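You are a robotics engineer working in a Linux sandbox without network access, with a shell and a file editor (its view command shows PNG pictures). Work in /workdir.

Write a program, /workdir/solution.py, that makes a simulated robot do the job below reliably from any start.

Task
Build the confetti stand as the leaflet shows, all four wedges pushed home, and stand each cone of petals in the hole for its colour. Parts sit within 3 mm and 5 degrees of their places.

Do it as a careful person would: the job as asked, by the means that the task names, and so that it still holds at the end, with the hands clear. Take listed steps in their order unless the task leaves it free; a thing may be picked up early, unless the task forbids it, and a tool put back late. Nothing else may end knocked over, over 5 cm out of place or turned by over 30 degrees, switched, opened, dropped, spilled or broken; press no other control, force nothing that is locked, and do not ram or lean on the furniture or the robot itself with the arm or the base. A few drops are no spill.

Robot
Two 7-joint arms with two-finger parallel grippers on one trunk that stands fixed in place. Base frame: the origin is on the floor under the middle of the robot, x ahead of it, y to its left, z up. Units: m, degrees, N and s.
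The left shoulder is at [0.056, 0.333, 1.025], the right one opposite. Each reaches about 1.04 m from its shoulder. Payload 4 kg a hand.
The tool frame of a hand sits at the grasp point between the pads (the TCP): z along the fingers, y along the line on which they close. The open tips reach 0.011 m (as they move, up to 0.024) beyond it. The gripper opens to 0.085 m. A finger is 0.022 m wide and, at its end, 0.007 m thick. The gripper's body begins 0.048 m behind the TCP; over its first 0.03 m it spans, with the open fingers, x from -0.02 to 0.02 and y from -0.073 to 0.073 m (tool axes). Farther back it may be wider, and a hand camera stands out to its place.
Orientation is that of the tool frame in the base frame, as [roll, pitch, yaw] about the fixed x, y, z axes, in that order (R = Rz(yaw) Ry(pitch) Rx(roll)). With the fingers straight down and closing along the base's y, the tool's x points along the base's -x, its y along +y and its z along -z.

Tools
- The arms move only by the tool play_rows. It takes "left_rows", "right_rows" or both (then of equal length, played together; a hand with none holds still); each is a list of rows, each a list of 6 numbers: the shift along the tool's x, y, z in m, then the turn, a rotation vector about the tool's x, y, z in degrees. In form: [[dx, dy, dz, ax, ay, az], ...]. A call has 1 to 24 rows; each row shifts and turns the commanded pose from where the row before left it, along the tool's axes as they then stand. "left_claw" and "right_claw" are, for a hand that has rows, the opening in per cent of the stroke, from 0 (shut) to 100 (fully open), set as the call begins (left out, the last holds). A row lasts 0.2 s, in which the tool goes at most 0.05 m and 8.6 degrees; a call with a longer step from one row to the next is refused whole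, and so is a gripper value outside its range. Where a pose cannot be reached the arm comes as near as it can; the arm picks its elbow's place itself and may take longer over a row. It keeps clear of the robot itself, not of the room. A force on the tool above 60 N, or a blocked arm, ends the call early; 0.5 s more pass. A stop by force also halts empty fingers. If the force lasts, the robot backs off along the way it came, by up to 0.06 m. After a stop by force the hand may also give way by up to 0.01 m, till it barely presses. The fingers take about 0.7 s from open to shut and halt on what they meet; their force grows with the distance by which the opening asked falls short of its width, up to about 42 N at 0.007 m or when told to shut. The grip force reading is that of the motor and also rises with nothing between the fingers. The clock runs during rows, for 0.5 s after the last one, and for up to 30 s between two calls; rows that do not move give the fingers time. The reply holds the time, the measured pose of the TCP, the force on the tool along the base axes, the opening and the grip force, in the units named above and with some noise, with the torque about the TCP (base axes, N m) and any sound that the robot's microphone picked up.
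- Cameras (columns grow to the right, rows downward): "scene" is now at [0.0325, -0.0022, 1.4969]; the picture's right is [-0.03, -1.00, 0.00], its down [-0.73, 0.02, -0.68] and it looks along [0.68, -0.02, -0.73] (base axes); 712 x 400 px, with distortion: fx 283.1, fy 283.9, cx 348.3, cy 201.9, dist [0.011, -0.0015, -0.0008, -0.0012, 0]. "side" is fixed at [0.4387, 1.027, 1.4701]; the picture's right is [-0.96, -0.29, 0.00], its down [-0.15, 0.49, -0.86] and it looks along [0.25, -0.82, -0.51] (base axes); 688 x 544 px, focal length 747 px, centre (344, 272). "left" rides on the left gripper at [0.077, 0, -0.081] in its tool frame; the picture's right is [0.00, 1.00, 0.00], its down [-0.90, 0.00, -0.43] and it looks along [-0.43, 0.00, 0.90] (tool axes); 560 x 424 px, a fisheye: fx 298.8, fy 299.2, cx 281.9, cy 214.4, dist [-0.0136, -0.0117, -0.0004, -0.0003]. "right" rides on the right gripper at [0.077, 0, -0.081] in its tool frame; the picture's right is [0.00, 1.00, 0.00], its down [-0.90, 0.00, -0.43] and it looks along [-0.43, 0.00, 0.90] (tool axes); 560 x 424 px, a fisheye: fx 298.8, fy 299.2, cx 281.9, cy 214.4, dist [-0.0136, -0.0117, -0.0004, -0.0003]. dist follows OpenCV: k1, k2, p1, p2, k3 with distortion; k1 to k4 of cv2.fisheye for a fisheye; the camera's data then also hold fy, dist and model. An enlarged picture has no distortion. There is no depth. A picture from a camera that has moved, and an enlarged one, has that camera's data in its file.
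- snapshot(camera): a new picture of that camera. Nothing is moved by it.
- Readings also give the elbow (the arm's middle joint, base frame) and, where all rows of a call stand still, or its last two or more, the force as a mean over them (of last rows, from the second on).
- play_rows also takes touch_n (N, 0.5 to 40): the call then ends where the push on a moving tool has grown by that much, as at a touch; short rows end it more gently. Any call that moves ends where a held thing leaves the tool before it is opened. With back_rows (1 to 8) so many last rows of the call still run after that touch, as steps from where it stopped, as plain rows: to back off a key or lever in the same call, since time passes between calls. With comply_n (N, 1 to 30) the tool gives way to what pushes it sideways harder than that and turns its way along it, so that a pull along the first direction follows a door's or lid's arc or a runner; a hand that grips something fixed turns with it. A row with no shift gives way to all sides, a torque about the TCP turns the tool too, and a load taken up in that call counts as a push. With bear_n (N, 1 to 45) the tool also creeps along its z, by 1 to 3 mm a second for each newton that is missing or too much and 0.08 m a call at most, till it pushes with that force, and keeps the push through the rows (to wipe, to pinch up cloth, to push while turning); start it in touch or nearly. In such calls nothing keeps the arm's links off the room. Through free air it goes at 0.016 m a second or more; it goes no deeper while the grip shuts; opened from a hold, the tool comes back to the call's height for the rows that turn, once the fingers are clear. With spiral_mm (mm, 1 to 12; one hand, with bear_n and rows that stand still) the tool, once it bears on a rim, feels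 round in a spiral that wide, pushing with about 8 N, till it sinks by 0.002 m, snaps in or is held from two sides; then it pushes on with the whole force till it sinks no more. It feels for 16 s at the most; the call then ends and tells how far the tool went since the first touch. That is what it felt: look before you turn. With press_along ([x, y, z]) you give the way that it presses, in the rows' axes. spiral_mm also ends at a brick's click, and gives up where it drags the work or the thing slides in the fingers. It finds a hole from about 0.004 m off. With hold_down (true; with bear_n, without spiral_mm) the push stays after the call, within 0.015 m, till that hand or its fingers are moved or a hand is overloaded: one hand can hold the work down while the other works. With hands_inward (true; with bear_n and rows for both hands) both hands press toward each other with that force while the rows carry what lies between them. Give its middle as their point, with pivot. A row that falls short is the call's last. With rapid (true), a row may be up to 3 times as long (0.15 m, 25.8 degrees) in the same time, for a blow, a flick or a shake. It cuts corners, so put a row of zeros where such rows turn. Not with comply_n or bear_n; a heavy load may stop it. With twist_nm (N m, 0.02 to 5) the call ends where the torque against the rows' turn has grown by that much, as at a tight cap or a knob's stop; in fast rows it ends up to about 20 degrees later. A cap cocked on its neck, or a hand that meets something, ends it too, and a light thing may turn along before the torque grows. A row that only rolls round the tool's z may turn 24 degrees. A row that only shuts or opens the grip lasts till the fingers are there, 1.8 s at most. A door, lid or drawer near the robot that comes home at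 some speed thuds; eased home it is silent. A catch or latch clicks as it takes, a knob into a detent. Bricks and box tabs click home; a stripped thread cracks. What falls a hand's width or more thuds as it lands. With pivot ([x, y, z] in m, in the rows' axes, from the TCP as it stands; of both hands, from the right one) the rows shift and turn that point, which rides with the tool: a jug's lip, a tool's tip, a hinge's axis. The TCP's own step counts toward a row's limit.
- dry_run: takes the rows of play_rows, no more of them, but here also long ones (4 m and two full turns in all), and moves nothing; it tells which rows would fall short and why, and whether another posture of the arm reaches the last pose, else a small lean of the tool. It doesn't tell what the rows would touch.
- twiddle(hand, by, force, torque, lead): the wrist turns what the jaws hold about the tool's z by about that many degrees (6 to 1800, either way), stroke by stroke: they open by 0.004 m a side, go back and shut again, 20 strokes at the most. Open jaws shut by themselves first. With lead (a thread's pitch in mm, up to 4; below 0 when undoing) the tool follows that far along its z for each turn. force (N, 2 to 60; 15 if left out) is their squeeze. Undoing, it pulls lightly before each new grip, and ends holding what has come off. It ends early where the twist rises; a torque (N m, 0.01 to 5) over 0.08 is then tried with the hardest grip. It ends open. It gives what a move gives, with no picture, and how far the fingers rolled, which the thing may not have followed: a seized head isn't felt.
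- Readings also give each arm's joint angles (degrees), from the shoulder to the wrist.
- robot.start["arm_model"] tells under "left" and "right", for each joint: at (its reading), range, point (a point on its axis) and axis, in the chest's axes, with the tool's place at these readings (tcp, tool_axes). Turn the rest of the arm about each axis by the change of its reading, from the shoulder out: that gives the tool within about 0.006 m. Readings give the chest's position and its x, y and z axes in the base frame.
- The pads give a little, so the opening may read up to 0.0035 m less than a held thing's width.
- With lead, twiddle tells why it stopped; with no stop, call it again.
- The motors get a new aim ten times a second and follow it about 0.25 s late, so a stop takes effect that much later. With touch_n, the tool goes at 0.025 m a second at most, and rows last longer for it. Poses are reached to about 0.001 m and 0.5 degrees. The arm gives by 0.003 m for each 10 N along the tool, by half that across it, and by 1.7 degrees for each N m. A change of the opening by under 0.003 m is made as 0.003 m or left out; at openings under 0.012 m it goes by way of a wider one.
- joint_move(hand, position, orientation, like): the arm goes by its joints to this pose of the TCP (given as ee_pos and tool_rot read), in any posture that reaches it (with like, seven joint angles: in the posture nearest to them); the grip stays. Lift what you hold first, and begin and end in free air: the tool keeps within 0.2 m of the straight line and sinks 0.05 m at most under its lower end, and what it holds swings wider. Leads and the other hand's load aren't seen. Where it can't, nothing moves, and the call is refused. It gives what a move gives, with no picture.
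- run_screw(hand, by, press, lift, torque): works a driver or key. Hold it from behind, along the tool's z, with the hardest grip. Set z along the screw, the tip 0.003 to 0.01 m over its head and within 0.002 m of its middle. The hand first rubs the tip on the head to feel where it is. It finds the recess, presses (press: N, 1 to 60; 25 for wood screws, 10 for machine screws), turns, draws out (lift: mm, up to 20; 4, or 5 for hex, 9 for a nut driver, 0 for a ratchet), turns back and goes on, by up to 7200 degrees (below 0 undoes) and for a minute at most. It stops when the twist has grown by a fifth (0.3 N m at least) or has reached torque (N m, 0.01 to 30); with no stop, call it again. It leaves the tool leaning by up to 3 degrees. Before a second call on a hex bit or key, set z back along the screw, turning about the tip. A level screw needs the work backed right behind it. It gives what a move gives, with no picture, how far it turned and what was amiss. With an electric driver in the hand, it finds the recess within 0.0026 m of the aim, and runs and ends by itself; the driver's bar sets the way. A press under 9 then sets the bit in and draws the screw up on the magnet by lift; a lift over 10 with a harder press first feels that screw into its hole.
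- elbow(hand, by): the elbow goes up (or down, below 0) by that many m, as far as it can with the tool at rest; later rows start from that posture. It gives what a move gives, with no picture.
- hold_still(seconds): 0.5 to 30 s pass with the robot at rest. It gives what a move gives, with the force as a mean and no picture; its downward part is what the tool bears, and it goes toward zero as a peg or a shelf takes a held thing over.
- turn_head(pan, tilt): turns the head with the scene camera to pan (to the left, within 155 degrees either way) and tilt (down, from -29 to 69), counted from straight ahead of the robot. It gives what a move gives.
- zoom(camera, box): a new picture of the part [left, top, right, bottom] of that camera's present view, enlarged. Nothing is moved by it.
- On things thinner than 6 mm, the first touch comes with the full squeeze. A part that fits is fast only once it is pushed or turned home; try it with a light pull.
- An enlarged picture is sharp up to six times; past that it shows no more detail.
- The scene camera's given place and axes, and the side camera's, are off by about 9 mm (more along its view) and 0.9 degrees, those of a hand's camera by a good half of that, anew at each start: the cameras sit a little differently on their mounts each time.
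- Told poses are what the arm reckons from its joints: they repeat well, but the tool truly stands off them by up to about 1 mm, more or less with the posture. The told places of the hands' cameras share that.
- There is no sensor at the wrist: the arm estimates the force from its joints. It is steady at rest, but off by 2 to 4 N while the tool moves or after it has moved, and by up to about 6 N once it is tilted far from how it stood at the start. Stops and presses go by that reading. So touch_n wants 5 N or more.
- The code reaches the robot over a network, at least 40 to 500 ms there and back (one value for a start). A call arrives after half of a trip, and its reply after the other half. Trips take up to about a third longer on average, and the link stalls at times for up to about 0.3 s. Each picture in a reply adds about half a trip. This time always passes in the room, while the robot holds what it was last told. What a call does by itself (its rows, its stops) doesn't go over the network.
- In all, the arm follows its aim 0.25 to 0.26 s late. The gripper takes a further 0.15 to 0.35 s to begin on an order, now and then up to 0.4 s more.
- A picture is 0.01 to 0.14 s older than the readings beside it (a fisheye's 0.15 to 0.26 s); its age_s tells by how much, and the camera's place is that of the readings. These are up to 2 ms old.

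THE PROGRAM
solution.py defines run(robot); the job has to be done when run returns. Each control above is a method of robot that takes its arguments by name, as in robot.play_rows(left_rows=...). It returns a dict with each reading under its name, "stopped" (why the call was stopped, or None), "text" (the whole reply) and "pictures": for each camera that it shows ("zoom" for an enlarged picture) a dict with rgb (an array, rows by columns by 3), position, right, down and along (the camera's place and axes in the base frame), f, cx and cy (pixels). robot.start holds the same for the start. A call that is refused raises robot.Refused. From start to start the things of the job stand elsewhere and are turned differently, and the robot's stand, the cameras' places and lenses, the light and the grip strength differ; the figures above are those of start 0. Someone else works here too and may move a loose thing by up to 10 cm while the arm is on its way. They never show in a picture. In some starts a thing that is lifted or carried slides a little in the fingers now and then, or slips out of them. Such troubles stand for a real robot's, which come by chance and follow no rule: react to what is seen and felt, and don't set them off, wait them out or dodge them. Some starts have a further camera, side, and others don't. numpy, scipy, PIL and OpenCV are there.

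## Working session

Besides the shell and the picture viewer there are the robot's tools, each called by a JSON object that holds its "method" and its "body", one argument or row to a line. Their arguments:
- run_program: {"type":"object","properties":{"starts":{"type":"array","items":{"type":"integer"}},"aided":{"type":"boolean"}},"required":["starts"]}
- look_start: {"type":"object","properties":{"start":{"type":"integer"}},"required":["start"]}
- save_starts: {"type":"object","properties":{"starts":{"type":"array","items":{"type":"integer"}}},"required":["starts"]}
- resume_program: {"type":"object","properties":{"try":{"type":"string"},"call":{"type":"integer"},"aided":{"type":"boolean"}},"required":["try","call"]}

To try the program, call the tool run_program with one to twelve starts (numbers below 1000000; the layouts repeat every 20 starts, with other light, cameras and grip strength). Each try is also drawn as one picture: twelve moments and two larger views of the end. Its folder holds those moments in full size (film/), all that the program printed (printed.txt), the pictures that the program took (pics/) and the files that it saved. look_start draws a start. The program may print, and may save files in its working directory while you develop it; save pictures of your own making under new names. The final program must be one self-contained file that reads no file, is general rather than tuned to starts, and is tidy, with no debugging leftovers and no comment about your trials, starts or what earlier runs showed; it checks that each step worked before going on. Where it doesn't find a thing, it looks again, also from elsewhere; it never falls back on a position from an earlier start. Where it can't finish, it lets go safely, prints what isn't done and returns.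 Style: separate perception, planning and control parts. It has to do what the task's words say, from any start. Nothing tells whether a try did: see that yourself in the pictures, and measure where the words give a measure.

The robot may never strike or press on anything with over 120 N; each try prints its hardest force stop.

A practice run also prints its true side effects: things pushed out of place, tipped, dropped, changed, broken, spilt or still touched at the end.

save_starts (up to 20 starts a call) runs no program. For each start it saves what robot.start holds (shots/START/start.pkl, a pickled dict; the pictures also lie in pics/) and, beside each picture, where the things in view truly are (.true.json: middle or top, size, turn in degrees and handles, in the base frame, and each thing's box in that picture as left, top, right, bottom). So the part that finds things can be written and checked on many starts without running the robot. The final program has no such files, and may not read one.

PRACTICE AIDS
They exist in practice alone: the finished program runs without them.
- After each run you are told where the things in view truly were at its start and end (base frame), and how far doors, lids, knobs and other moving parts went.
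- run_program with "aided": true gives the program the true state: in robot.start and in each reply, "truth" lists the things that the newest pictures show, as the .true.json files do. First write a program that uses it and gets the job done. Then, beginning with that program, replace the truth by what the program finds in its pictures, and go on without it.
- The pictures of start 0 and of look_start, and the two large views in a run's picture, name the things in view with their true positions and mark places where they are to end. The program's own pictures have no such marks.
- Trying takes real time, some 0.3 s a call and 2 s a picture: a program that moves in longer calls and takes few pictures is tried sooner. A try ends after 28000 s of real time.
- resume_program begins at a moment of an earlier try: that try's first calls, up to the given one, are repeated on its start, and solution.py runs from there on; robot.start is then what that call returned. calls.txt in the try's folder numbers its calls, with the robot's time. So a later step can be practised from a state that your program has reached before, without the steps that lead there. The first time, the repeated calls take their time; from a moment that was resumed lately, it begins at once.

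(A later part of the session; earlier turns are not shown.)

```bash
cd /workdir/dev; cat p6_job.py
```

```text
# ======================================================================================
# Handling parts
# ======================================================================================

ENDS = {"left": 1, "right": -1}
OVER_THE_HOLES = TABLE + 0.28                        # the height of a cone's rim when its tip is clear of both shelves
CONE_DROP = 0.012                                    # how far over its seat a cone is let go


def lose(thing, how):
    thing.lost_at = thing.middle
    return Mishap(f"the {thing.name} {how}")


class Hands:
    """Takes, passes, steers and puts down parts, each checked by sight and touch."""

    def __init__(self, bench):
        self.bench, self.machine, self.planner = bench, bench.machine, bench.machine.planner

    def holder(self):
        return next((arm for arm in self.machine.arms if arm.held is not None), None)

    def watch(self, arm, target, headings=(80, 60, 95), downs=(30, 45, 60)):
        """Brings the other hand's camera to where it sees the target from the side; returns the cameras to use."""
        other = self.planner.other(arm)
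        sign = -ENDS[other.name]
        choices = [(sign * heading, down, distance, sign * roll) for distance in (0.26, 0.34, 0.42)
                   for down in downs for heading in headings for roll in (45, 20)]
        T = self.planner.viewpoint(other, target, choices, [self.machine.eye("scene")[:3, 3]])
        if T is not None and self.machine.reach(other, T, rest=2):
            return ["scene", arm.name, other.name]
        self.machine.home(other)
        return ["scene", arm.name]

    def take(self, arm, part, grip, lift=0.032):
        bench, machine = self.bench, self.machine
        machine.home(self.planner.other(arm))
        machine.travel(arm, grip.at(part.T, 1), rest=3, opening=grip.opening)
        region = np.vstack([part.corners, around(part.middle, 0.025)])
        if bench.measure(bench.views(["scene", arm.name], region), bench.present(part), arm)[part][0] < SEEN:
            raise lose(part, "is not where it was")
        machine.go(arm, grip.at(part.T, 0.6))
        try:
            self.close_on(arm, part, grip)
        except Mishap:
            part.lost_at = part.middle
            raise
        bench.regroup(part)
        part.origin = part.T
        machine.go(arm, shift(z=lift) @ arm.T, 0.008)

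    def close_on(self, arm, part, grip):
        machine = self.machine
        machine.feel(arm, grip.at(part.T), 0.005)
        if apart(arm.T, grip.at(part.T))[0] > 0.003:
            raise Mishap(f"the fingers met something on the way to the {part.name}")
        (machine.pinch if grip.squeeze else machine.fingers)(arm, grip.squeeze)
        if abs(arm.gap - grip.width) > (0.0035 if grip.squeeze == 0 else 0.002):
            machine.fingers(arm, grip.opening)
            raise Mishap(f"the fingers did not close on the {part.name}")
        part.T = shift(*arm.T[:3, 1] * (arm.T[:3, 1] @ (arm.T - grip.at(part.T))[:3, 3])) @ part.T
        arm.hold(part, grip)

    def release(self, arm, opening=None):
        part, grip = arm.held, arm.way
        arm.let_go()
        self.machine.fingers(arm, opening or grip.opening)
        self.machine.go(arm, shift(*part.T[:3, :3] @ grip.way_out) @ arm.T, 0.012)

    def check_load(self, arm, views, things=(), slid=True):
        """Measures how the arm holds its part, and where the things are that the part is to meet."""
        part = arm.held
        support = self.bench.measure(views, [part, *things], slid=slid)
        share = support.pop(part)[0]
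        if arm.way.squeeze and share < 0.6 and not self.machine.squeezes(arm):
            arm.miss_load()
        if share < SEEN:
            raise Mishap(f"the {part.name} is not in the hand as it was")
        if things and overall(support) < SEEN:
            raise Mishap("the stand is not where it was")

    def fetch(self, parts, uses, seat, spares=(), lift=0.032):
        """Gets one of the parts into a hand with one of the uses (arm, grip), if need be by way of the other hand."""
        if self.holder() is None:
            choice = self.planner.pick(parts, uses, seat) or self.planner.pick_to_pass(parts, uses, spares)
            if choice is None:
                if parts and spares:
                    self.pull_clear(parts[0], spares)
                raise Mishap("the hands can't get at the part" if parts else "the part is not to be seen")
            arm, grip, part, part.T = choice
            self.take(arm, part, grip, lift)
        arm = self.holder()
        if spares and (arm, arm.way) not in uses:
            self.hand_over(arm, uses)
        return self.holder()

    def pull_clear(self, part, spares):
        """Drags a plate that the fingers can't get round to a freer place. It has to be looked for afresh then."""
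        machine, clearing = self.machine, self.planner.clearing(part, spares)
        part.lost_at = part.middle
        if clearing is None:
            return
        arm, start, end = clearing
        machine.home(self.planner.other(arm))
        machine.travel(arm, shift(z=0.04) @ start, opening=PULLING_GAP)
        machine.feel(arm, shift(z=0.002) @ start, 0.005)
        down = (-start[2, :3]).tolist()
        machine.play(arm, [], rest=6, bear_n=10, press_along=down)
        machine.line(arm, end @ inverse(start) @ arm.T, 0.006, bear_n=10, press_along=down)
        part.T = end @ inverse(start) @ part.laid
        part.lost_at = part.middle
        machine.go(arm, shift(z=0.05) @ arm.T)

    def hand_over(self, giver, uses):
        bench, machine, part, taker = self.bench, self.machine, giver.held, self.planner.other(giver)
        machine.home(taker)
        for taking, turn, meeting in itertools.islice(self.planner.meetings(giver, giver.way, part, uses), 6):
            if machine.reach(giver, meeting @ inverse(giver.grip @ turn), rest=2):
                break
        else:
            raise Mishap(f"the hands can't meet over the {part.name}")
        part.T = part.T @ turn
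        giver.hold(part, giver.way.turned(inverse(turn)))
        self.check_load(giver, bench.views(["scene", giver.name], surroundings([part], 0.02)))
        machine.go(giver, meeting @ inverse(giver.grip))
        machine.travel(taker, taking.at(part.T, 1), rest=3, opening=taking.opening)
        self.check_load(giver, bench.views(["scene", "left", "right"], part.corners))
        machine.go(taker, taking.at(part.T, 0.6))
        self.close_on(taker, part, taking)
        self.release(giver)
        machine.home(giver)

    def line_up(self, arm, goal, cameras, spots, size, things, tolerance):
        """Steers the held part to goal() by sight till it is within the tolerance (mm) along each axis.

        The cameras look at the spots of the part, both where they are and where they are to be.
        """
        part = arm.held
        for attempt in range(5):
            regions = [np.vstack([around(apply(T, spot), size) for T in (part.T, goal())]) for spot in spots]
            self.check_load(arm, self.bench.views(cameras, *regions), things, slid=attempt == 0)
            if np.all(misplacement(part, goal()) < np.array(tolerance) * MM):
                return
            self.machine.go(arm, goal() @ inverse(arm.grip), 0.006, rest=2)

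    def lower(self, arm, seat, stand):
        """Lowers the held plate into its seat and lets go. Returns the cameras that see it there.

        A plate that has gone in some way is never pulled back, as it might take the stand with it.
        """
        machine, part = self.machine, arm.held
        handling = HANDLING[part.name]

        def over(height, aside=0.0):
            return shift(z=handling.depth + height) @ seat() @ shift(y=aside)

        machine.travel(arm, over(0.032) @ inverse(arm.grip), rest=2)
        cameras = self.watch(arm, apply(over(0.008), handling.joints[0 if arm.name == "left" else -1]))
        for aside in (0, 0.7 * MM, -0.7 * MM):
            self.line_up(arm, lambda: over(0.004), cameras, handling.joints, 0.045, stand, handling.tolerance)
            machine.go(arm, over(0.002, aside) @ inverse(arm.grip), 0.003)
            machine.feel(arm, over(-handling.depth + handling.short, aside) @ inverse(arm.grip), 0.003)
            if part.T[2, 3] - seat()[2, 3] < 0.45 * handling.depth:
                self.release(arm)
                return cameras
            machine.go(arm, shift(z=over(0.010)[2, 3] - part.T[2, 3]) @ arm.T, 0.005, rest=2)
        raise Mishap(f"the {part.name} did not go in")

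    def set_down(self, arm, spot):
        """Lays the held part down at that pose."""
        part = arm.held
        self.machine.travel(arm, shift(z=0.1 if part.name == "cone" else 0.025) @ spot @ inverse(arm.grip))
        self.machine.feel(arm, shift(z=0.0015) @ spot @ inverse(arm.grip), 0.004, 8)
        self.release(arm)
        part.T = spot

    def put_back(self, arm):
        """Lays the held part where it came from, if the hand can. A cone is first drawn out of any hole."""
        part = arm.held
        if part.name == "cone":
            self.machine.line(arm, shift(z=max(0, OVER_THE_HOLES - part.T[2, 3])) @ arm.T, 0.008)
        if self.planner.fit(arm, arm.way, part, part.origin) > -MM:
            self.set_down(arm, part.origin)
        else:
            self.put_down(arm)

    def put_down(self, arm):
        """Lowers the held part, if possible over the carrier, till it rests on something."""
        part, carrier = arm.held, self.bench.named("carrier")[0]
        self.machine.reach(arm, shift(*(carrier.middle - part.middle)[:2]) @ arm.T)
        self.machine.feel(arm, shift(z=TABLE - part.corners[:, 2].min()) @ arm.T, 0.005, 8)
        self.release(arm)
        part.lost_at = part.middle

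    def wedge_for(self, arm, grip, wedges):
        """One of the wedges that the arm can take with that grip. If there is none, one is laid out for it."""
        def handy(part, T, up):
            if up == UPRIGHT:
                return self.planner.fit(arm, grip, part, T)
            return max(self.planner.fit(self.machine.right, tipper, part, T) for tipper in wedge_grips_to_tip(up)[1])

        for _ in range(5):
            wedges = sorted((part for part in wedges if part.up in RESTS["wedge"]),
                            key=lambda part: RESTS["wedge"].index(part.up))
            eases = [handy(part, part.T, UPRIGHT) if part.up == UPRIGHT else -1 for part in wedges]
            if max(eases, default=0) > 1.5 * MM:
                return wedges[np.argmax(eases)]
            move = next(filter(None, (self._wedge_move(part, wedges, handy) for part in wedges)), None)
            if move is None:
                break
            mover, part, taking, putting, spot = move
            self.take(mover, part, taking)
            mover.way = putting
            self.set_down(mover, spot)
        raise Mishap("the hands can't get at a wedge" if wedges else "no wedge is to be seen")

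    def _wedge_move(self, part, wedges, handy):
        """An arm, grips and a spot on the empty carrier that leave the wedge nearer to upright, or handier."""
        planner, carrier = self.planner, self.bench.named("carrier")[0]
        others = [wedge.middle for wedge in wedges if wedge is not part]
        spots = [carrier.T @ shift(0.015, y, 0.006) for y in (-0.02, 0.05, -0.07)]
        spot = next((T for T in spots if all(np.linalg.norm(T[:3, 3] - other) > 0.06 for other in others)), spots[0])
        ways = [wedge_grips_to_tip(part.up)] * (part.up != UPRIGHT) + [(part.up, list(wedge_grips_from_above(part.up)))]
        for up, grips in ways:
            lying = [spot @ pose(rot_z(yaw)) @ WEDGE.resting(up) for yaw in range(0, 360, 30)]
            lying = [(ease, T) for T in lying if (ease := handy(part, T, up)) > 0]
            for arm in self.machine.arms[::-1]:
                moves = []
                for grip in grips:
                    if (taking := planner.fit(arm, grip, part, part.T)) > 0:
                        putting = grip.leaving(35 * np.array(up))
                        moves += [(taking + ease + laying, (arm, part, grip, putting, T)) for ease, T in lying
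                                  if (laying := planner.fit(arm, putting, part, shift(z=0.003) @ T)) > 0]
                if moves:
                    return max(moves, key=lambda move: move[0])[1]
        return None


# ======================================================================================
# The job
# ======================================================================================

def cone_steps(tier):
    """The steps that fill a shelf: its ends first, where the hand has least room."""
    steps = {f"cone {k + 1} from the left on the {tier} shelf": ("cone", tier, HOLES[k]) for k in (0, 4, 1, 2, 3)}
    return {**steps, f"checking the {tier} cones": ("row", tier)}


class Job:
    """The steps of the leaflet, one after the other."""
    ATTEMPTS = 7
    STEPS = {"finding the kit": ("survey",),
             **{f"the {end} side": ("side", end) for end in ENDS},
             "the front rail": ("rail",),
             **{f"the {tier} shelf": ("shelf", tier) for tier in ("upper", "lower")},
             **{f"the {tier} {end} wedge": ("wedge", tier, end)
                for end in ("right", "left") for tier in ("upper", "lower")},
             "the sign": ("sign",),
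             **cone_steps("upper"), **cone_steps("lower")}

    def __init__(self, robot):
        self.bench = Bench(robot)
        self.hands, self.machine, self.planner = Hands(self.bench), self.bench.machine, self.bench.machine.planner
        self.pattern = {}                            # the colour for each hole
        self.done = {}                               # for each step that is done, its part
        self.attempt, self.upset = 0, False

    def run(self):
        """Takes the steps in order; only the cones may be left for a second round."""
        for _ in range(2):
            built = all(self.step(title) or self.STEPS[title][0] in ("cone", "row") for title in self.missing())
            if not built or self.inspect():
                break
        self.finish()
        print("Not done: " + ", ".join(self.missing()) if self.missing() else "The stand is built and filled.")

    def missing(self):
        return [title for title, step in self.STEPS.items() if step not in self.done]

    def step(self, title):
        """Tries a step till it is done, with a fresh look after each mishap. Returns whether it is."""
        step = self.STEPS[title]
        for self.attempt in range(self.ATTEMPTS):
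            try:
                if self.upset:
                    self.recover()
                self.done[step], self.upset = getattr(self, step[0])(*step[1:]), False
                return True
            except Exception as trouble:
                self.upset = True
                print(f"{title}: {trouble}")
        return False

    def recover(self):
        machine, holder = self.machine, self.hands.holder()
        free = [arm for arm in machine.arms if arm is not holder]
        for arm in free:
            machine.withdraw(arm)
        for arm in free:
            machine.home(arm)
        if holder is not None and holder.held.name in ("wedge", "cone"):
            self.hands.put_back(holder)
            machine.home(holder)
        elif holder is not None:
            machine.stand_by(holder)
        if ("survey",) in self.done:
            self.bench.review()

    def finish(self):
        """Lets go of what is still held and takes both hands away."""
        for let_go, arm in itertools.product((self.hands.put_back, self.hands.put_down), self.machine.arms):
            try:
                if arm.held is not None:
                    let_go(arm)
                self.machine.withdraw(arm)
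                self.machine.home(arm)
            except Exception as trouble:
                print(f"leaving: {trouble}")

    # ---- looking round ----

    def survey(self):
        """Finds everything and reads the colours. Returns the base."""
        bench, machine = self.bench, self.machine
        bench.add([Thing("unseen", UNSEEN, shift(0.8, 0, TABLE))])
        for arm in machine.arms:
            if not self.attempt:
                machine.unwind(arm)
        for arm in machine.arms:
            machine.home(arm)
        machine.face(*((0, 43), (3, 47), (-3, 40))[self.attempt % 3])
        bench.find_kit(45 if self.attempt < 3 else 90)
        bench.find_wedges(4)
        sign, leaflet, cones = bench.named("sign")[0], bench.named("leaflet")[0], bench.named("cone")
        face_sign(bench.views(["scene"], sign.corners), sign, bench.others([sign]))

        def read(cameras_for):
            for view in bench.views(cameras_for(leaflet.middle, (35, 50)), leaflet.corners):
                adjust([view], [leaflet], [Freedom([leaflet], (5, 5, 2, 0.3, 0.3, 2))], bench.things)
                self.pattern = read_leaflet(view, leaflet, bench.others([leaflet]))
            for view in bench.views(cameras_for(cones[4].T[:3, 3], (80, 65)), surroundings(cones, 0)):
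                read_cones(view, cones)
            return self.pattern and sorted(self.pattern.values()) == sorted(str(cone.paint) for cone in cones)

        if not read(lambda *_: ["scene"]) and not read(lambda target, downs: bench.hover(target, 0.38, downs)):
            raise Mishap("the cones' colours don't match the leaflet's")
        return bench.named("base")[0]

    def inspect(self):
        """Looks over the finished stand. A cone that is out of its hole is to be done again."""
        try:
            for arm in self.machine.arms:
                self.machine.home(arm)
            stand = self.stand()
            support = self.bench.measure(self.bench.views(["scene"], surroundings(stand, 0.01)), stand)
        except Exception as trouble:
            print(f"the last look: {trouble}")
            return True
        for step, part in list(self.done.items()):
            if step[0] == "cone" and support[part][0] < 0.3 and support[part][1] > 40:
                del self.done[step]
                part.lost_at, self.upset = part.middle, True
        return not self.missing()

    def stand(self):
        return self.bench.present(self.done["survey", ])

    def loose(self, name):
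        return [thing for thing in self.bench.named(name) if thing not in self.done.values() and not thing.lost]

    def between_sides(self, x, z):
        """The level pose midway between the same spot (mm) of both sides."""
        left, right = (apply(self.done["side", end].T, np.array([x, 0, z]) * MM) for end in ENDS)
        return flat(*(left + right) / 2, np.degrees(np.arctan2(right[0] - left[0], left[1] - right[1])))

    def settle(self, part, seat, cameras):
        """Checks that a part that has been let go sits in its seat, from now on with the stand. Returns the part."""
        part.T = seat
        self.bench.regroup(part, self.done["survey", ])
        views = self.bench.views(cameras, np.vstack([part.corners, around(part.middle, 0.03)]))
        share = self.bench.measure(views, self.stand(), free=[part])[part][0]
        if share < SEEN or misplacement(part, seat).max() > 0.003:
            raise lose(part, "does not sit in its place")
        return part

    # ---- the plates ----

    def plate(self, name, seat, order):
        handling = HANDLING[name]
        uses = [(getattr(self.machine, hand), grip) for hand, grip in handling.uses]
        arm = self.hands.fetch(sorted(self.loose(name), key=order), uses, seat(), handling.spares)
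        part, cameras = arm.held, self.hands.lower(arm, seat, self.stand())
        return self.settle(part, seat(), cameras)

    def side(self, end):
        base = self.done["survey", ]
        return self.plate("side", lambda: base.T @ shift(-TENON_X * MM, ENDS[end] * SPAN * MM),
                          lambda side: -side.middle[1])

    def rail(self):
        return self.plate("rail", lambda: self.between_sides(RAIL_NOTCH[0], RAIL_NOTCH[1] - BOARD_NOTCH_DEPTH), id)

    def shelf(self, tier):
        x, shoulder = TIERS[tier]
        return self.plate("shelf", lambda: shift(z=(SHELF_THICKNESS - TAB_HEIGHT) * MM)
                          @ self.between_sides(x, shoulder + TAB_HEIGHT), lambda shelf: shelf.middle[0])

    def sign(self):
        return self.plate("sign", lambda: self.between_sides(SIGN_NOTCH[0], SIGN_NOTCH[1] - BOARD_NOTCH_DEPTH), id)

    # ---- the wedges ----

    def wedge(self, tier, end):
        arm, side = getattr(self.machine, end), self.done["side", end]
        (x, shoulder), heading = TIERS[tier], 0 if end == "right" else 180

        def seat():
            return side.T @ flat(x * MM, ENDS[end] * 4.5 * MM, (shoulder + SHELF_THICKNESS) * MM, heading)

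        def started(wedge):
            inside = inverse(seat()) @ wedge.T
            in_hole = np.all(np.abs(inside[:3, 3] - (0, -0.007, 0)) < (0.003, 0.011, 0.003))
            return in_hole and apart(inside, np.eye(4))[1] < 25

        part = next(filter(started, self.loose("wedge")), None)
        lean = next((lean for lean in (25, 35)
                     if self.planner.fit(arm, wedge_grip(heading, lean), part, shift(z=0.02) @ seat()) > 3 * MM), 45)
        cameras = ["scene", end]
        if part is None:
            grip = wedge_grip(heading, lean)
            part = self.hands.wedge_for(arm, grip, self.loose("wedge"))
            self.hands.take(arm, part, grip)
            cameras = self.start_wedge(arm, seat, [side, self.done["shelf", tier]])
        self.pinch_wedge(arm, part, seat(), wedge_grip(heading, lean, y=-1.4, width=21, opening=58))
        return self.settle(part, seat(), cameras)

    def start_wedge(self, arm, seat, things):
        """Puts the tip of the held wedge into its hole and lets go. Returns the cameras that see it there."""
        hands, machine, part = self.hands, self.machine, arm.held
        machine.travel(arm, seat() @ shift(0, -0.028, 0.014) @ inverse(arm.grip), rest=2)
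        cameras = hands.watch(arm, seat()[:3, 3])
        for _ in range(3):
            hands.line_up(arm, lambda: seat() @ shift(0, -0.021, 0.0015), cameras, [(0, 0.009, 0.004)], 0.032, things,
                          (0.9, 1.5, 1.2))
            machine.feel(arm, seat() @ shift(0, -0.0145, 0.001) @ inverse(arm.grip), 0.002, 8)
            if (inverse(seat()) @ part.T)[1, 3] > -0.0165:
                hands.release(arm, 0.016)
                return cameras
            machine.go(arm, seat() @ shift(0, -0.026, 0.005) @ inverse(arm.grip), 0.004, rest=2)
        raise Mishap("the wedge did not go into its hole")

    def pinch_wedge(self, arm, part, seat, pinch):
        """Pushes a wedge home by closing the fingers on its head and on the far side of the tab."""
        machine = self.machine
        machine.travel(arm, pinch.at(seat, 1), opening=pinch.opening)
        machine.feel(arm, pinch.at(seat), 0.005)
        if apart(arm.T, pinch.at(seat))[0] > 0.003:
            raise lose(part, "is in the way of the fingers")
        for opening in (0.048, 0.040, 0.032, 0.026, 0):
            machine.fingers(arm, opening)
        machine.play(arm, [], rest=3)
        gap = arm.gap
        machine.fingers(arm, max(0.032, gap + 0.008))
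        machine.go(arm, pinch.at(seat, 1), 0.012)
        if abs(gap - pinch.width) > 0.0012:
            raise lose(part, "did not go home")

    # ---- the cones ----

    def cone_seat(self, tier, y):
        return self.done["shelf", tier].T @ shift(0, y * MM, CONE_PROUD["shelf"] * MM)

    def watch_hole(self, arm, tier, y):
        """Has the other hand look under the shelf, where a cone's lean shows best. Returns the cameras to use."""
        return self.hands.watch(arm, apply(self.cone_seat(tier, y), CONE.middle), (45, 35, 55), (25, 35, 45))

    def cone(self, tier, y):
        """Stands a cone of the right colour in the hole, and lifts and sets it again as long as it leans."""
        hands, arm, seat = self.hands, self.machine.left, self.cone_seat(tier, y)
        cones = [cone for cone in self.loose("cone") if cone.paint == self.pattern[tier, y]]
        part = next((cone for cone in cones if apart(cone.T, seat)[0] < 0.008), None)
        if part is None:
            uses = [(arm, cone_grip(*slant)) for slant in self.planner.cone_slants(arm, seat, [])]
            part = hands.fetch(cones, uses, seat, lift=0.10).held
            self.machine.travel(arm, shift(z=0.10) @ seat @ inverse(arm.grip), rest=2)
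        cameras = self.watch_hole(arm, tier, y)
        if arm.held is part:
            self.steer_cone(arm, lambda: shift(z=0.10) @ self.cone_seat(tier, y), cameras, (2.5, 2.5, 4))
            self.drop_cone(arm, tier, y, cameras)
        for tries in range(self.attempt, self.attempt + 3):
            if self.leans({(tier, y): part}, cameras)[0] < min(3 + 0.5 * tries, 4.5):
                return part
            upright = pose(seat[:3, :3], part.T[:3, 3])
            slants = self.planner.cone_slants(arm, upright, [part])
            grip = cone_grip(*slants[self.attempt % len(slants)], opening=48).turned(inverse(part.T) @ upright)
            hands.take(arm, part, grip, CONE_DROP)
            cameras = self.watch_hole(arm, tier, y)
            self.drop_cone(arm, tier, y, cameras)
        raise Mishap("the cone leans")

    def steer_cone(self, arm, goal, cameras, tolerance):
        self.machine.go(arm, goal() @ inverse(arm.grip), 0.008, rest=2)
        self.hands.line_up(arm, goal, cameras, [CONE.middle], (0.04, 0.04, 0.075), self.stand(), tolerance)

    def drop_cone(self, arm, tier, y, cameras):
        """Lets the held cone slip into its hole from straight over it: a rim that is off the middle stays so."""
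        def over_the_hole():
            return pose(arm.held.T[:3, :3], apply(self.cone_seat(tier, y), (0, 0, CONE_DROP)))

        self.steer_cone(arm, over_the_hole, cameras, (0.7, 0.7, 2.5))
        self.hands.release(arm, 0.047)

    def leans(self, cones, cameras):
        """How far each of the cones (by tier and y) leans in its hole. From now on they stand with the stand."""
        bench, found = self.bench, []
        for hole, cone in cones.items():
            cone.T = self.cone_seat(*hole)
            bench.regroup(cone, self.done["survey", ])
        views = bench.views(cameras, surroundings(cones.values(), 0.01))
        bench.measure(views, self.stand(), free=list(cones.values()))
        for hole, cone in cones.items():
            closer = bench.views(cameras, surroundings([cone], 0.005)) if len(cones) > 1 else views
            if find_lean(closer, cone, self.cone_seat(*hole), bench.others([cone])) < SEEN:
                self.done.pop(("cone", *hole), None)
                raise lose(cone, "does not stand in its hole")
            found.append(np.degrees(np.arccos(min(cone.T[2, 2], 1))))
        return found

    def row(self, tier):
        """Looks along a filled shelf from both sides, and sets again the cones that a neighbour has nudged."""
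        for allowed in (4, 4.5):
            cones = {step[1:]: cone for step, cone in self.done.items() if step[:2] == ("cone", tier)}
            self.watch_hole(self.machine.right, tier, 0)
            leans = self.leans(cones, self.watch_hole(self.machine.left, tier, 0)) if cones else []
            if max(leans, default=0) < allowed:
                return self.done["shelf", tier]
            for hole in itertools.compress(cones, np.array(leans) >= allowed):
                step = ("cone", *hole)
                del self.done[step]
                self.done[step] = self.cone(*hole)
        raise Mishap("a cone leans")


def run(robot):
    Job(robot).run()
```

```bash
cd /workdir/dev; cat x_lean.py; cat dev_tail.py; cat t37.py; cat lg; ls ../runs | tail -20
```

```text
_leans = Job.leans
_forced = set()
FORCE = 1
def _leans_logged(self, cones, cameras):
    r = self.machine.robot
    leans = _leans(self, cones, cameras)
    for k, ((tier, y), cone) in enumerate(cones.items()):
        true = None
        if r.truth:
            things = r.truth['things'] if isinstance(r.truth, dict) else r.truth
            true = next(((t['tilt'], (1000 * (np.array(t['centre']) - apply(self.cone_seat(tier, y), CONE.middle))).round(1).tolist()) for t in things if t['name'] == 'confetti cone' and np.linalg.norm(t['centre'] - cone.middle) < 0.015), None)
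        print('  LEAN', r.title[:4], tier, y, round(float(leans[k]), 1), _six(inverse(self.cone_seat(tier, y)) @ cone.T), 'true', true)
        if FORCE and id(cone) not in _forced and r.title.startswith(('cone', 'checking')[y in (96, -48)]):
            _forced.add(id(cone)); leans[k] = 10
    return leans
Job.leans = _leans_logged
_drop = Job.drop_cone
_rnd = np.random.default_rng(3)
_dropped = set()
def _drop_off(self, arm, tier, y, cameras):
    if FORCE and y in (96, 0, -48) and (tier, y) not in _dropped:
        _dropped.add((tier, y)); rel = self.hands.release; a = _rnd.uniform(0, 6.3)
        def off(arm, opening):
            self.machine.go(arm, shift(0.0025 * np.cos(a), 0.002 * np.sin(a), -0.007) @ arm.T, 0.003, rest=1); print('  OFFSET', np.cos(a), np.sin(a)); rel(arm, opening)
        self.hands.release = off
        try: return _drop(self, arm, tier, y, cameras)
        finally: del self.hands.release
    return _drop(self, arm, tier, y, cameras)
Job.drop_cone = _drop_off
_find_lean = find_lean
def find_lean(views, cone, seat, scenery):
    s = _find_lean(views, cone, seat, scenery)
    global _NF
    _NF += 1
    if DUMP: _dump((views, cone, seat, scenery), f'l{_NF:04d}.pkl')
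    cv2.imwrite(f'l{_NF:04d}.jpg', np.hstack([_draw(v, [cone], scenery) for v in views]), [cv2.IMWRITE_JPEG_QUALITY, 88])
    print('  FIND_LEAN', _NF, round(s, 2), [v.camera for v in views])
    return s
_traced(Planner, 'cone_slants')
_close = Hands.close_on
def _close_logged(self, arm, part, grip):
    goal = grip.at(part.T)
    try: return _close(self, arm, part, grip)
    except Mishap:
        print('  CLOSE MISS', _six(inverse(goal) @ arm.T), 'room', [(t.name, round(1000 * float((distances(arm.spheres()[:, :3], t) - arm.spheres()[:, 3]).min()), 1)) for t in self.bench.things if t.name in ('sign', 'side', 'shelf', 'wedge')])
        self.bench.views(['scene'], around(goal[:3, 3], 0.12))
        raise
Hands.close_on = _close_logged


# ================= development harness (not part of the final program) =================
import pickle, time, traceback, io, os
np.set_printoptions(suppress=True, precision=2, linewidth=200)
_T0 = time.time()
_log = open('log.txt', 'w'); _say = print; _odd = []
def print(*a, **k):
    import sys
    if sys.exc_info()[0] not in (None, Mishap) and not str(a[0]).startswith(' '): _say('UNEXPECTED', traceback.format_exc()[-1500:], file=_log, flush=True); _say('UNEXPECTED', traceback.format_exc()[-400:]); _odd.append(1)
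    if len(_odd) == 2: _odd.append(1); raise KeyboardInterrupt
    k.pop('file', None); k['flush'] = True; _say(*a, file=_log, **k)
    if not str(a[0]).startswith((' ', '==')) or str(a[0]).startswith('== end'): _say(*[str(x)[-600:] for x in a])
def _six(T): return np.r_[T[:3, 3] * 1000, np.degrees(rotvec(T[:3, :3]))].round(1)
class _Proxy:
    def __init__(s, robot, n=0):
        s.last = robot.start
        s._r, s.n, s.start, s.Refused, s.truth, s.t = robot, n, robot.start, robot.Refused, None, 0
    def __getattr__(s, name):
        f = getattr(s._r, name)
        def call(**k):
            s.n += 1
            try: r = f(**k)
            except s.Refused as e:
                s.n -= 1; print('  REFUSED', name, str(e)[:300]); raise
            if name == 'play_rows':
                with open('moves.pkl', 'ab') as o: pickle.dump((k, {a: b for a, b in s.last.items() if a.startswith(('left', 'right'))}, {a: b for a, b in r.items() if a.startswith(('left', 'right', 'stopped'))}), o)
            if 'left_ee_pos' in r: s.last = r
            if r.get('truth'): s.truth = r['truth']
            s.t = r.get('time', s.t)
            if name in ('play_rows', 'joint_move', 'hold_still') and VERBOSE:
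                h = k.get('hand') or ('left' if 'left_rows' in k else 'right')
                extra = [l for l in r['text'].split('\n') if l and not l.startswith(('left_', 'right_', 'chest', 'head', 'time', 'left joints', 'right joints'))]
                opts = {a: (round(b, 1) if isinstance(b, float) else b) for a, b in k.items() if not a.endswith('rows') and name == 'play_rows'}
                print(f"  #{s.n} t={r['time']:.0f} {name[:5]} {h[0]} n={len(k.get(h + '_rows', []))} {opts or ''} p={(np.array(r[h + '_ee_pos']) * 1000).round(1)} F={np.array(r[h + '_ft_force'])} M={np.array(r[h + '_wrist_torque'])} gap={r[h + '_finger_gap'] * 1000:.1f}/{r[h + '_gripper_force']} q={np.round(r[h + '_joint angles']).astype(int)}", (r['stopped'] or '')[:90], ' | '.join(e for e in extra if not e.startswith('stopped in'))[:200])
            return r
        return call
def _draw(v, things, scenery):
    im = v.rgb[:, :, ::-1].copy()
    im = np.clip(255 * (im / max(60., np.percentile(im, 98))) ** 0.7, 0, 255).astype(np.uint8)
    for t in things:
        for u in visible_edges(v, t, [*things, *scenery], 500)[1]:
            cv2.circle(im, tuple(np.round(u * 16).astype(int).tolist()), 7, (0, 255, 0), -1, cv2.LINE_AA, 4)
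    return cv2.resize(im, (im.shape[1] * 400 // im.shape[0], 400), interpolation=cv2.INTER_AREA)
_measure = Bench.measure
def _measure_logged(self, views, things, *a, **k):
    n = self.machine.robot.n
    if DUMP: _dump((self, views, things, a, k), f'm{n:04d}.pkl')
    before = [t.T for t in things]
    s = _measure(self, views, things, *a, **k)
    print(f'  MEASURE #{n}', [v.camera[0] for v in views], *[f'{t.name}:{s[t][0]:.2f}/{s[t][1]}{_six(inverse(b) @ t.T) if apart(b, t.T)[0] > 4e-4 or apart(b, t.T)[1] > .3 else ""}' for t, b in zip(things, before) if s[t][1] and (t.name != 'cone' or len(things) < 4 or s[t][0] < .5 or apart(b, t.T)[0] > 1e-3)],
          *[f'off{x.name[0]}{((x.T - x.told)[:3, 3] * 1000).round(1)}' for x in self.machine.arms])
    if views: cv2.imwrite(f'm{n:04d}.jpg', np.hstack([_draw(v, things, self.things) for v in views]), [cv2.IMWRITE_JPEG_QUALITY, 88])
    return s
Bench.measure = _measure_logged
_zoom = Machine.zoom
def _zoom_logged(self, *a, **k):
    v = _zoom(self, *a, **k)
    if DUMP and v is not None and self.robot.n < 60: pickle.dump(v.__dict__, open(f'v{self.robot.n:04d}.pkl', 'wb'))
    return v
Machine.zoom = _zoom_logged
_calibrate = calibrate
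def calibrate(*a):
    m, s = _calibrate(*a); print('  calibrated', round(s, 2), {k: _six(v) for k, v in m.items()}, [_six(g[0].T) for g in a[1]]); return m, s
_misplacement = misplacement
def misplacement(thing, seat):
    m = _misplacement(thing, seat); print('  misplacement', thing.name, m * 1000, _six(inverse(seat) @ thing.T)); return m
def _shapes(): return {k: v for k, v in globals().items() if isinstance(v, Shape)}
def _grips(): return {f'grip:{n}:{i}': g for n, h in HANDLING.items() for i, g in enumerate([u[1] for u in h.uses] + h.spares)}
class _P(pickle.Pickler):
    def persistent_id(s, o):
        if isinstance(o, _Proxy): return 'robot'
        if isinstance(o, Shape): return next((k for k, v in _shapes().items() if v is o), None)
        if isinstance(o, Grip): return next((k for k, v in _grips().items() if v is o), None)
        if isinstance(o, type) and o.__name__ == 'Refused': return 'refused'
        if isinstance(o, type) and globals().get(o.__name__) is o and o.__name__ in _OWN: return 'class:' + o.__name__
_OWN = [k for k, v in list(globals().items()) if isinstance(v, type) and v.__module__ == Thing.__module__]
def _dump(o, f):
    with open(f, 'wb') as h: _P(h).dump(o)
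def _load(f, robot=None):
    class U(pickle.Unpickler):
        def persistent_load(s, k):
            if k == 'refused': return getattr(robot, 'Refused', KeyError)
            return robot if k == 'robot' else _grips()[k] if k.startswith('grip:') else globals()[k.replace('class:', '')]
    return U(open(f, 'rb')).load()
def _state(job):
    return ' '.join(f'{t.name}{"?" * t.lost}{_six(t.T).tolist()}' for t in job.bench.things)
def _truth(job):
    r = job.machine.robot
    if r.truth: pickle.dump((r.truth, [(t.name, t.T) for t in job.bench.things]), open(f'tr{r.n:04d}.pkl', 'wb'))
_step = Job.step
def _step_logged(self, title):
    r = self.machine.robot
    print(f'== {title} at call {r.n} t={r.t:.0f} real={time.time() - _T0:.0f}', flush=True)
    _dump(self, f'ck{r.n:04d}.pkl'); _truth(self)
    if (STOP and title.startswith(STOP)) or time.time() - _T0 > 3300: raise KeyboardInterrupt
    r.title = title
    return _step(self, title)
Job.step = _step_logged
def _traced(cls, name, say=lambda r: r):
    f = getattr(cls, name)
    def g(self, *a, **k):
        t = time.time(); r = f(self, *a, **k)
        print(f'  {name.upper()}', *[getattr(x[0] if isinstance(x, list) and x else x, 'name', '') for x in a], say(r), f'({time.time() - t:.0f}s)'); return r
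    setattr(cls, name, g)
for _n in ('refind', 'seek', 'seek_wedge'): _traced(Bench, _n)
for _n in ('pick', 'pick_to_pass'): _traced(Planner, _n, lambda r: r and (r[0].name, _six(r[1].T), _six(r[3])))
_recover = Job.recover
def _recover_logged(self):
    r = self.machine.robot
    _dump(self, f'rc{r.n:04d}.pkl')
    before = {t: t.T for t in self.bench.things}
    _recover(self)
    print('  RECOVERED', *[f'{t.name}{"?" * t.lost}{_six(t.T)} moved {apart(b, t.T)[0] * 1000:.0f}' for t, b in before.items() if t.lost or apart(b, t.T)[0] > 0.002]); _truth(self)
Job.recover = _recover_logged
_fallen = locate_fallen
def locate_fallen(views, thing, starts, *a):
    global _NF
    _NF += 1
    if DUMP: _dump((views, thing, starts, a), f'f{_NF:04d}.pkl')
    t = time.time(); s = _fallen(views, thing, starts, *a)
    print('  FALLEN', _NF, thing.name, round(s, 2), _six(thing.T), [v.camera for v in views], f'({time.time() - t:.0f}s)')
    if views: cv2.imwrite(f'f{_NF:04d}.jpg', np.hstack([_draw(v, [thing], []) for v in views]), [cv2.IMWRITE_JPEG_QUALITY, 88])
    return s
_NF = 0
def run(robot):
    if RESUME:
        p = _Proxy(robot, int(RESUME[-8:-4])); job = _load('/workdir/runs/' + RESUME, p)
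        for a in job.machine.arms: a.read(robot.start)
        job.upset = getattr(job, 'upset', False)
    else:
        p = _Proxy(robot); job = Job(p)
    p.job = job
    try: (EXPERIMENT or Job.run)(job)
    except KeyboardInterrupt: pass
    except Exception as e: print(' ' + traceback.format_exc()); print('FAILED', repr(e))
    print('  STATE', _state(job)); _dump(job, f'end{p.n:04d}.pkl'); _truth(job)
    print(f'== end t={p.t:.0f} calls={p.n} real={time.time() - _T0:.0f} left: {len(job.missing())}')
import sys,re,glob,numpy as np
np.set_printoptions(suppress=True,precision=2,linewidth=170)
rows=[]
for f in sorted(glob.glob(f'/workdir/runs/{sys.argv[1]}_start*/log.txt')):
    cams=None; last=None; n=0
    for l in open(f):
        if l.startswith('  FIND_LEAN'): cams=l.count("'")//2
        if l.startswith('  misplacement cone'):
            last=np.array(re.findall(r'-?\d+\.?\d*',l.split('] [')[1]),float); n+=1
        if l.startswith('  LEAN'):
            v=np.array(re.findall(r'-?\d+\.?\d*',l.split('[')[1].split(']')[0]),float)
            if last is not None and n: rows.append((cams,n,float(l.split()[4]),v,last,f[-20:-8],l.split()[2:4],l.split('true')[1].strip()))
            n=0
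for c in (2,3):
    r=[x for x in rows if x[0]==c]
    if r: print(c,'n',len(r),'looks',np.mean([x[1] for x in r]).round(1),'lean pct',np.percentile([x[2] for x in r],[50,80,90,100]),'mean after',np.mean([x[3] for x in r],0),'sd',np.std([x[3] for x in r],0),'mean before',np.mean([x[4] for x in r],0))
for x in rows:
    if x[2]>2.4: print(*x)
#!/bin/bash
# lg RUN [from] [to] [width] : compact log
sed -E 's/ M=\[[^]]*\]//; s/play_ //; s/ off[lr]\[[^]]*\]//g; s/ +/ /g; s/\[ /[/g; s/ \]/]/g; s/(left|right)_claw/claw/; s/stopped in row ([0-9]+) \((left|right) hand\)/STOP\1/; s/the force on the tool changed.*/touch/' /workdir/runs/$1/log.txt | awk -v a=${2:-0} -v b=${3:-99999} '{ if (match($0,/#[0-9]+/)) n=substr($0,RSTART+1,RLENGTH-1)+0; else if (match($0,/at call [0-9]+/)) n=substr($0,RSTART+8,RLENGTH-8)+0; if (n>=a && n<=b) print }' | cut -c1-${4:-190}
032_start56
032_start57
032_start58
032_start59
033_start10
033_start50
033_start53
033_start59
034_start38
034_start42
034_start45
034_start50
034_start53
034_start59
035_start29
035_start31
035_start45
035_start46
035_start53
035_start59
```

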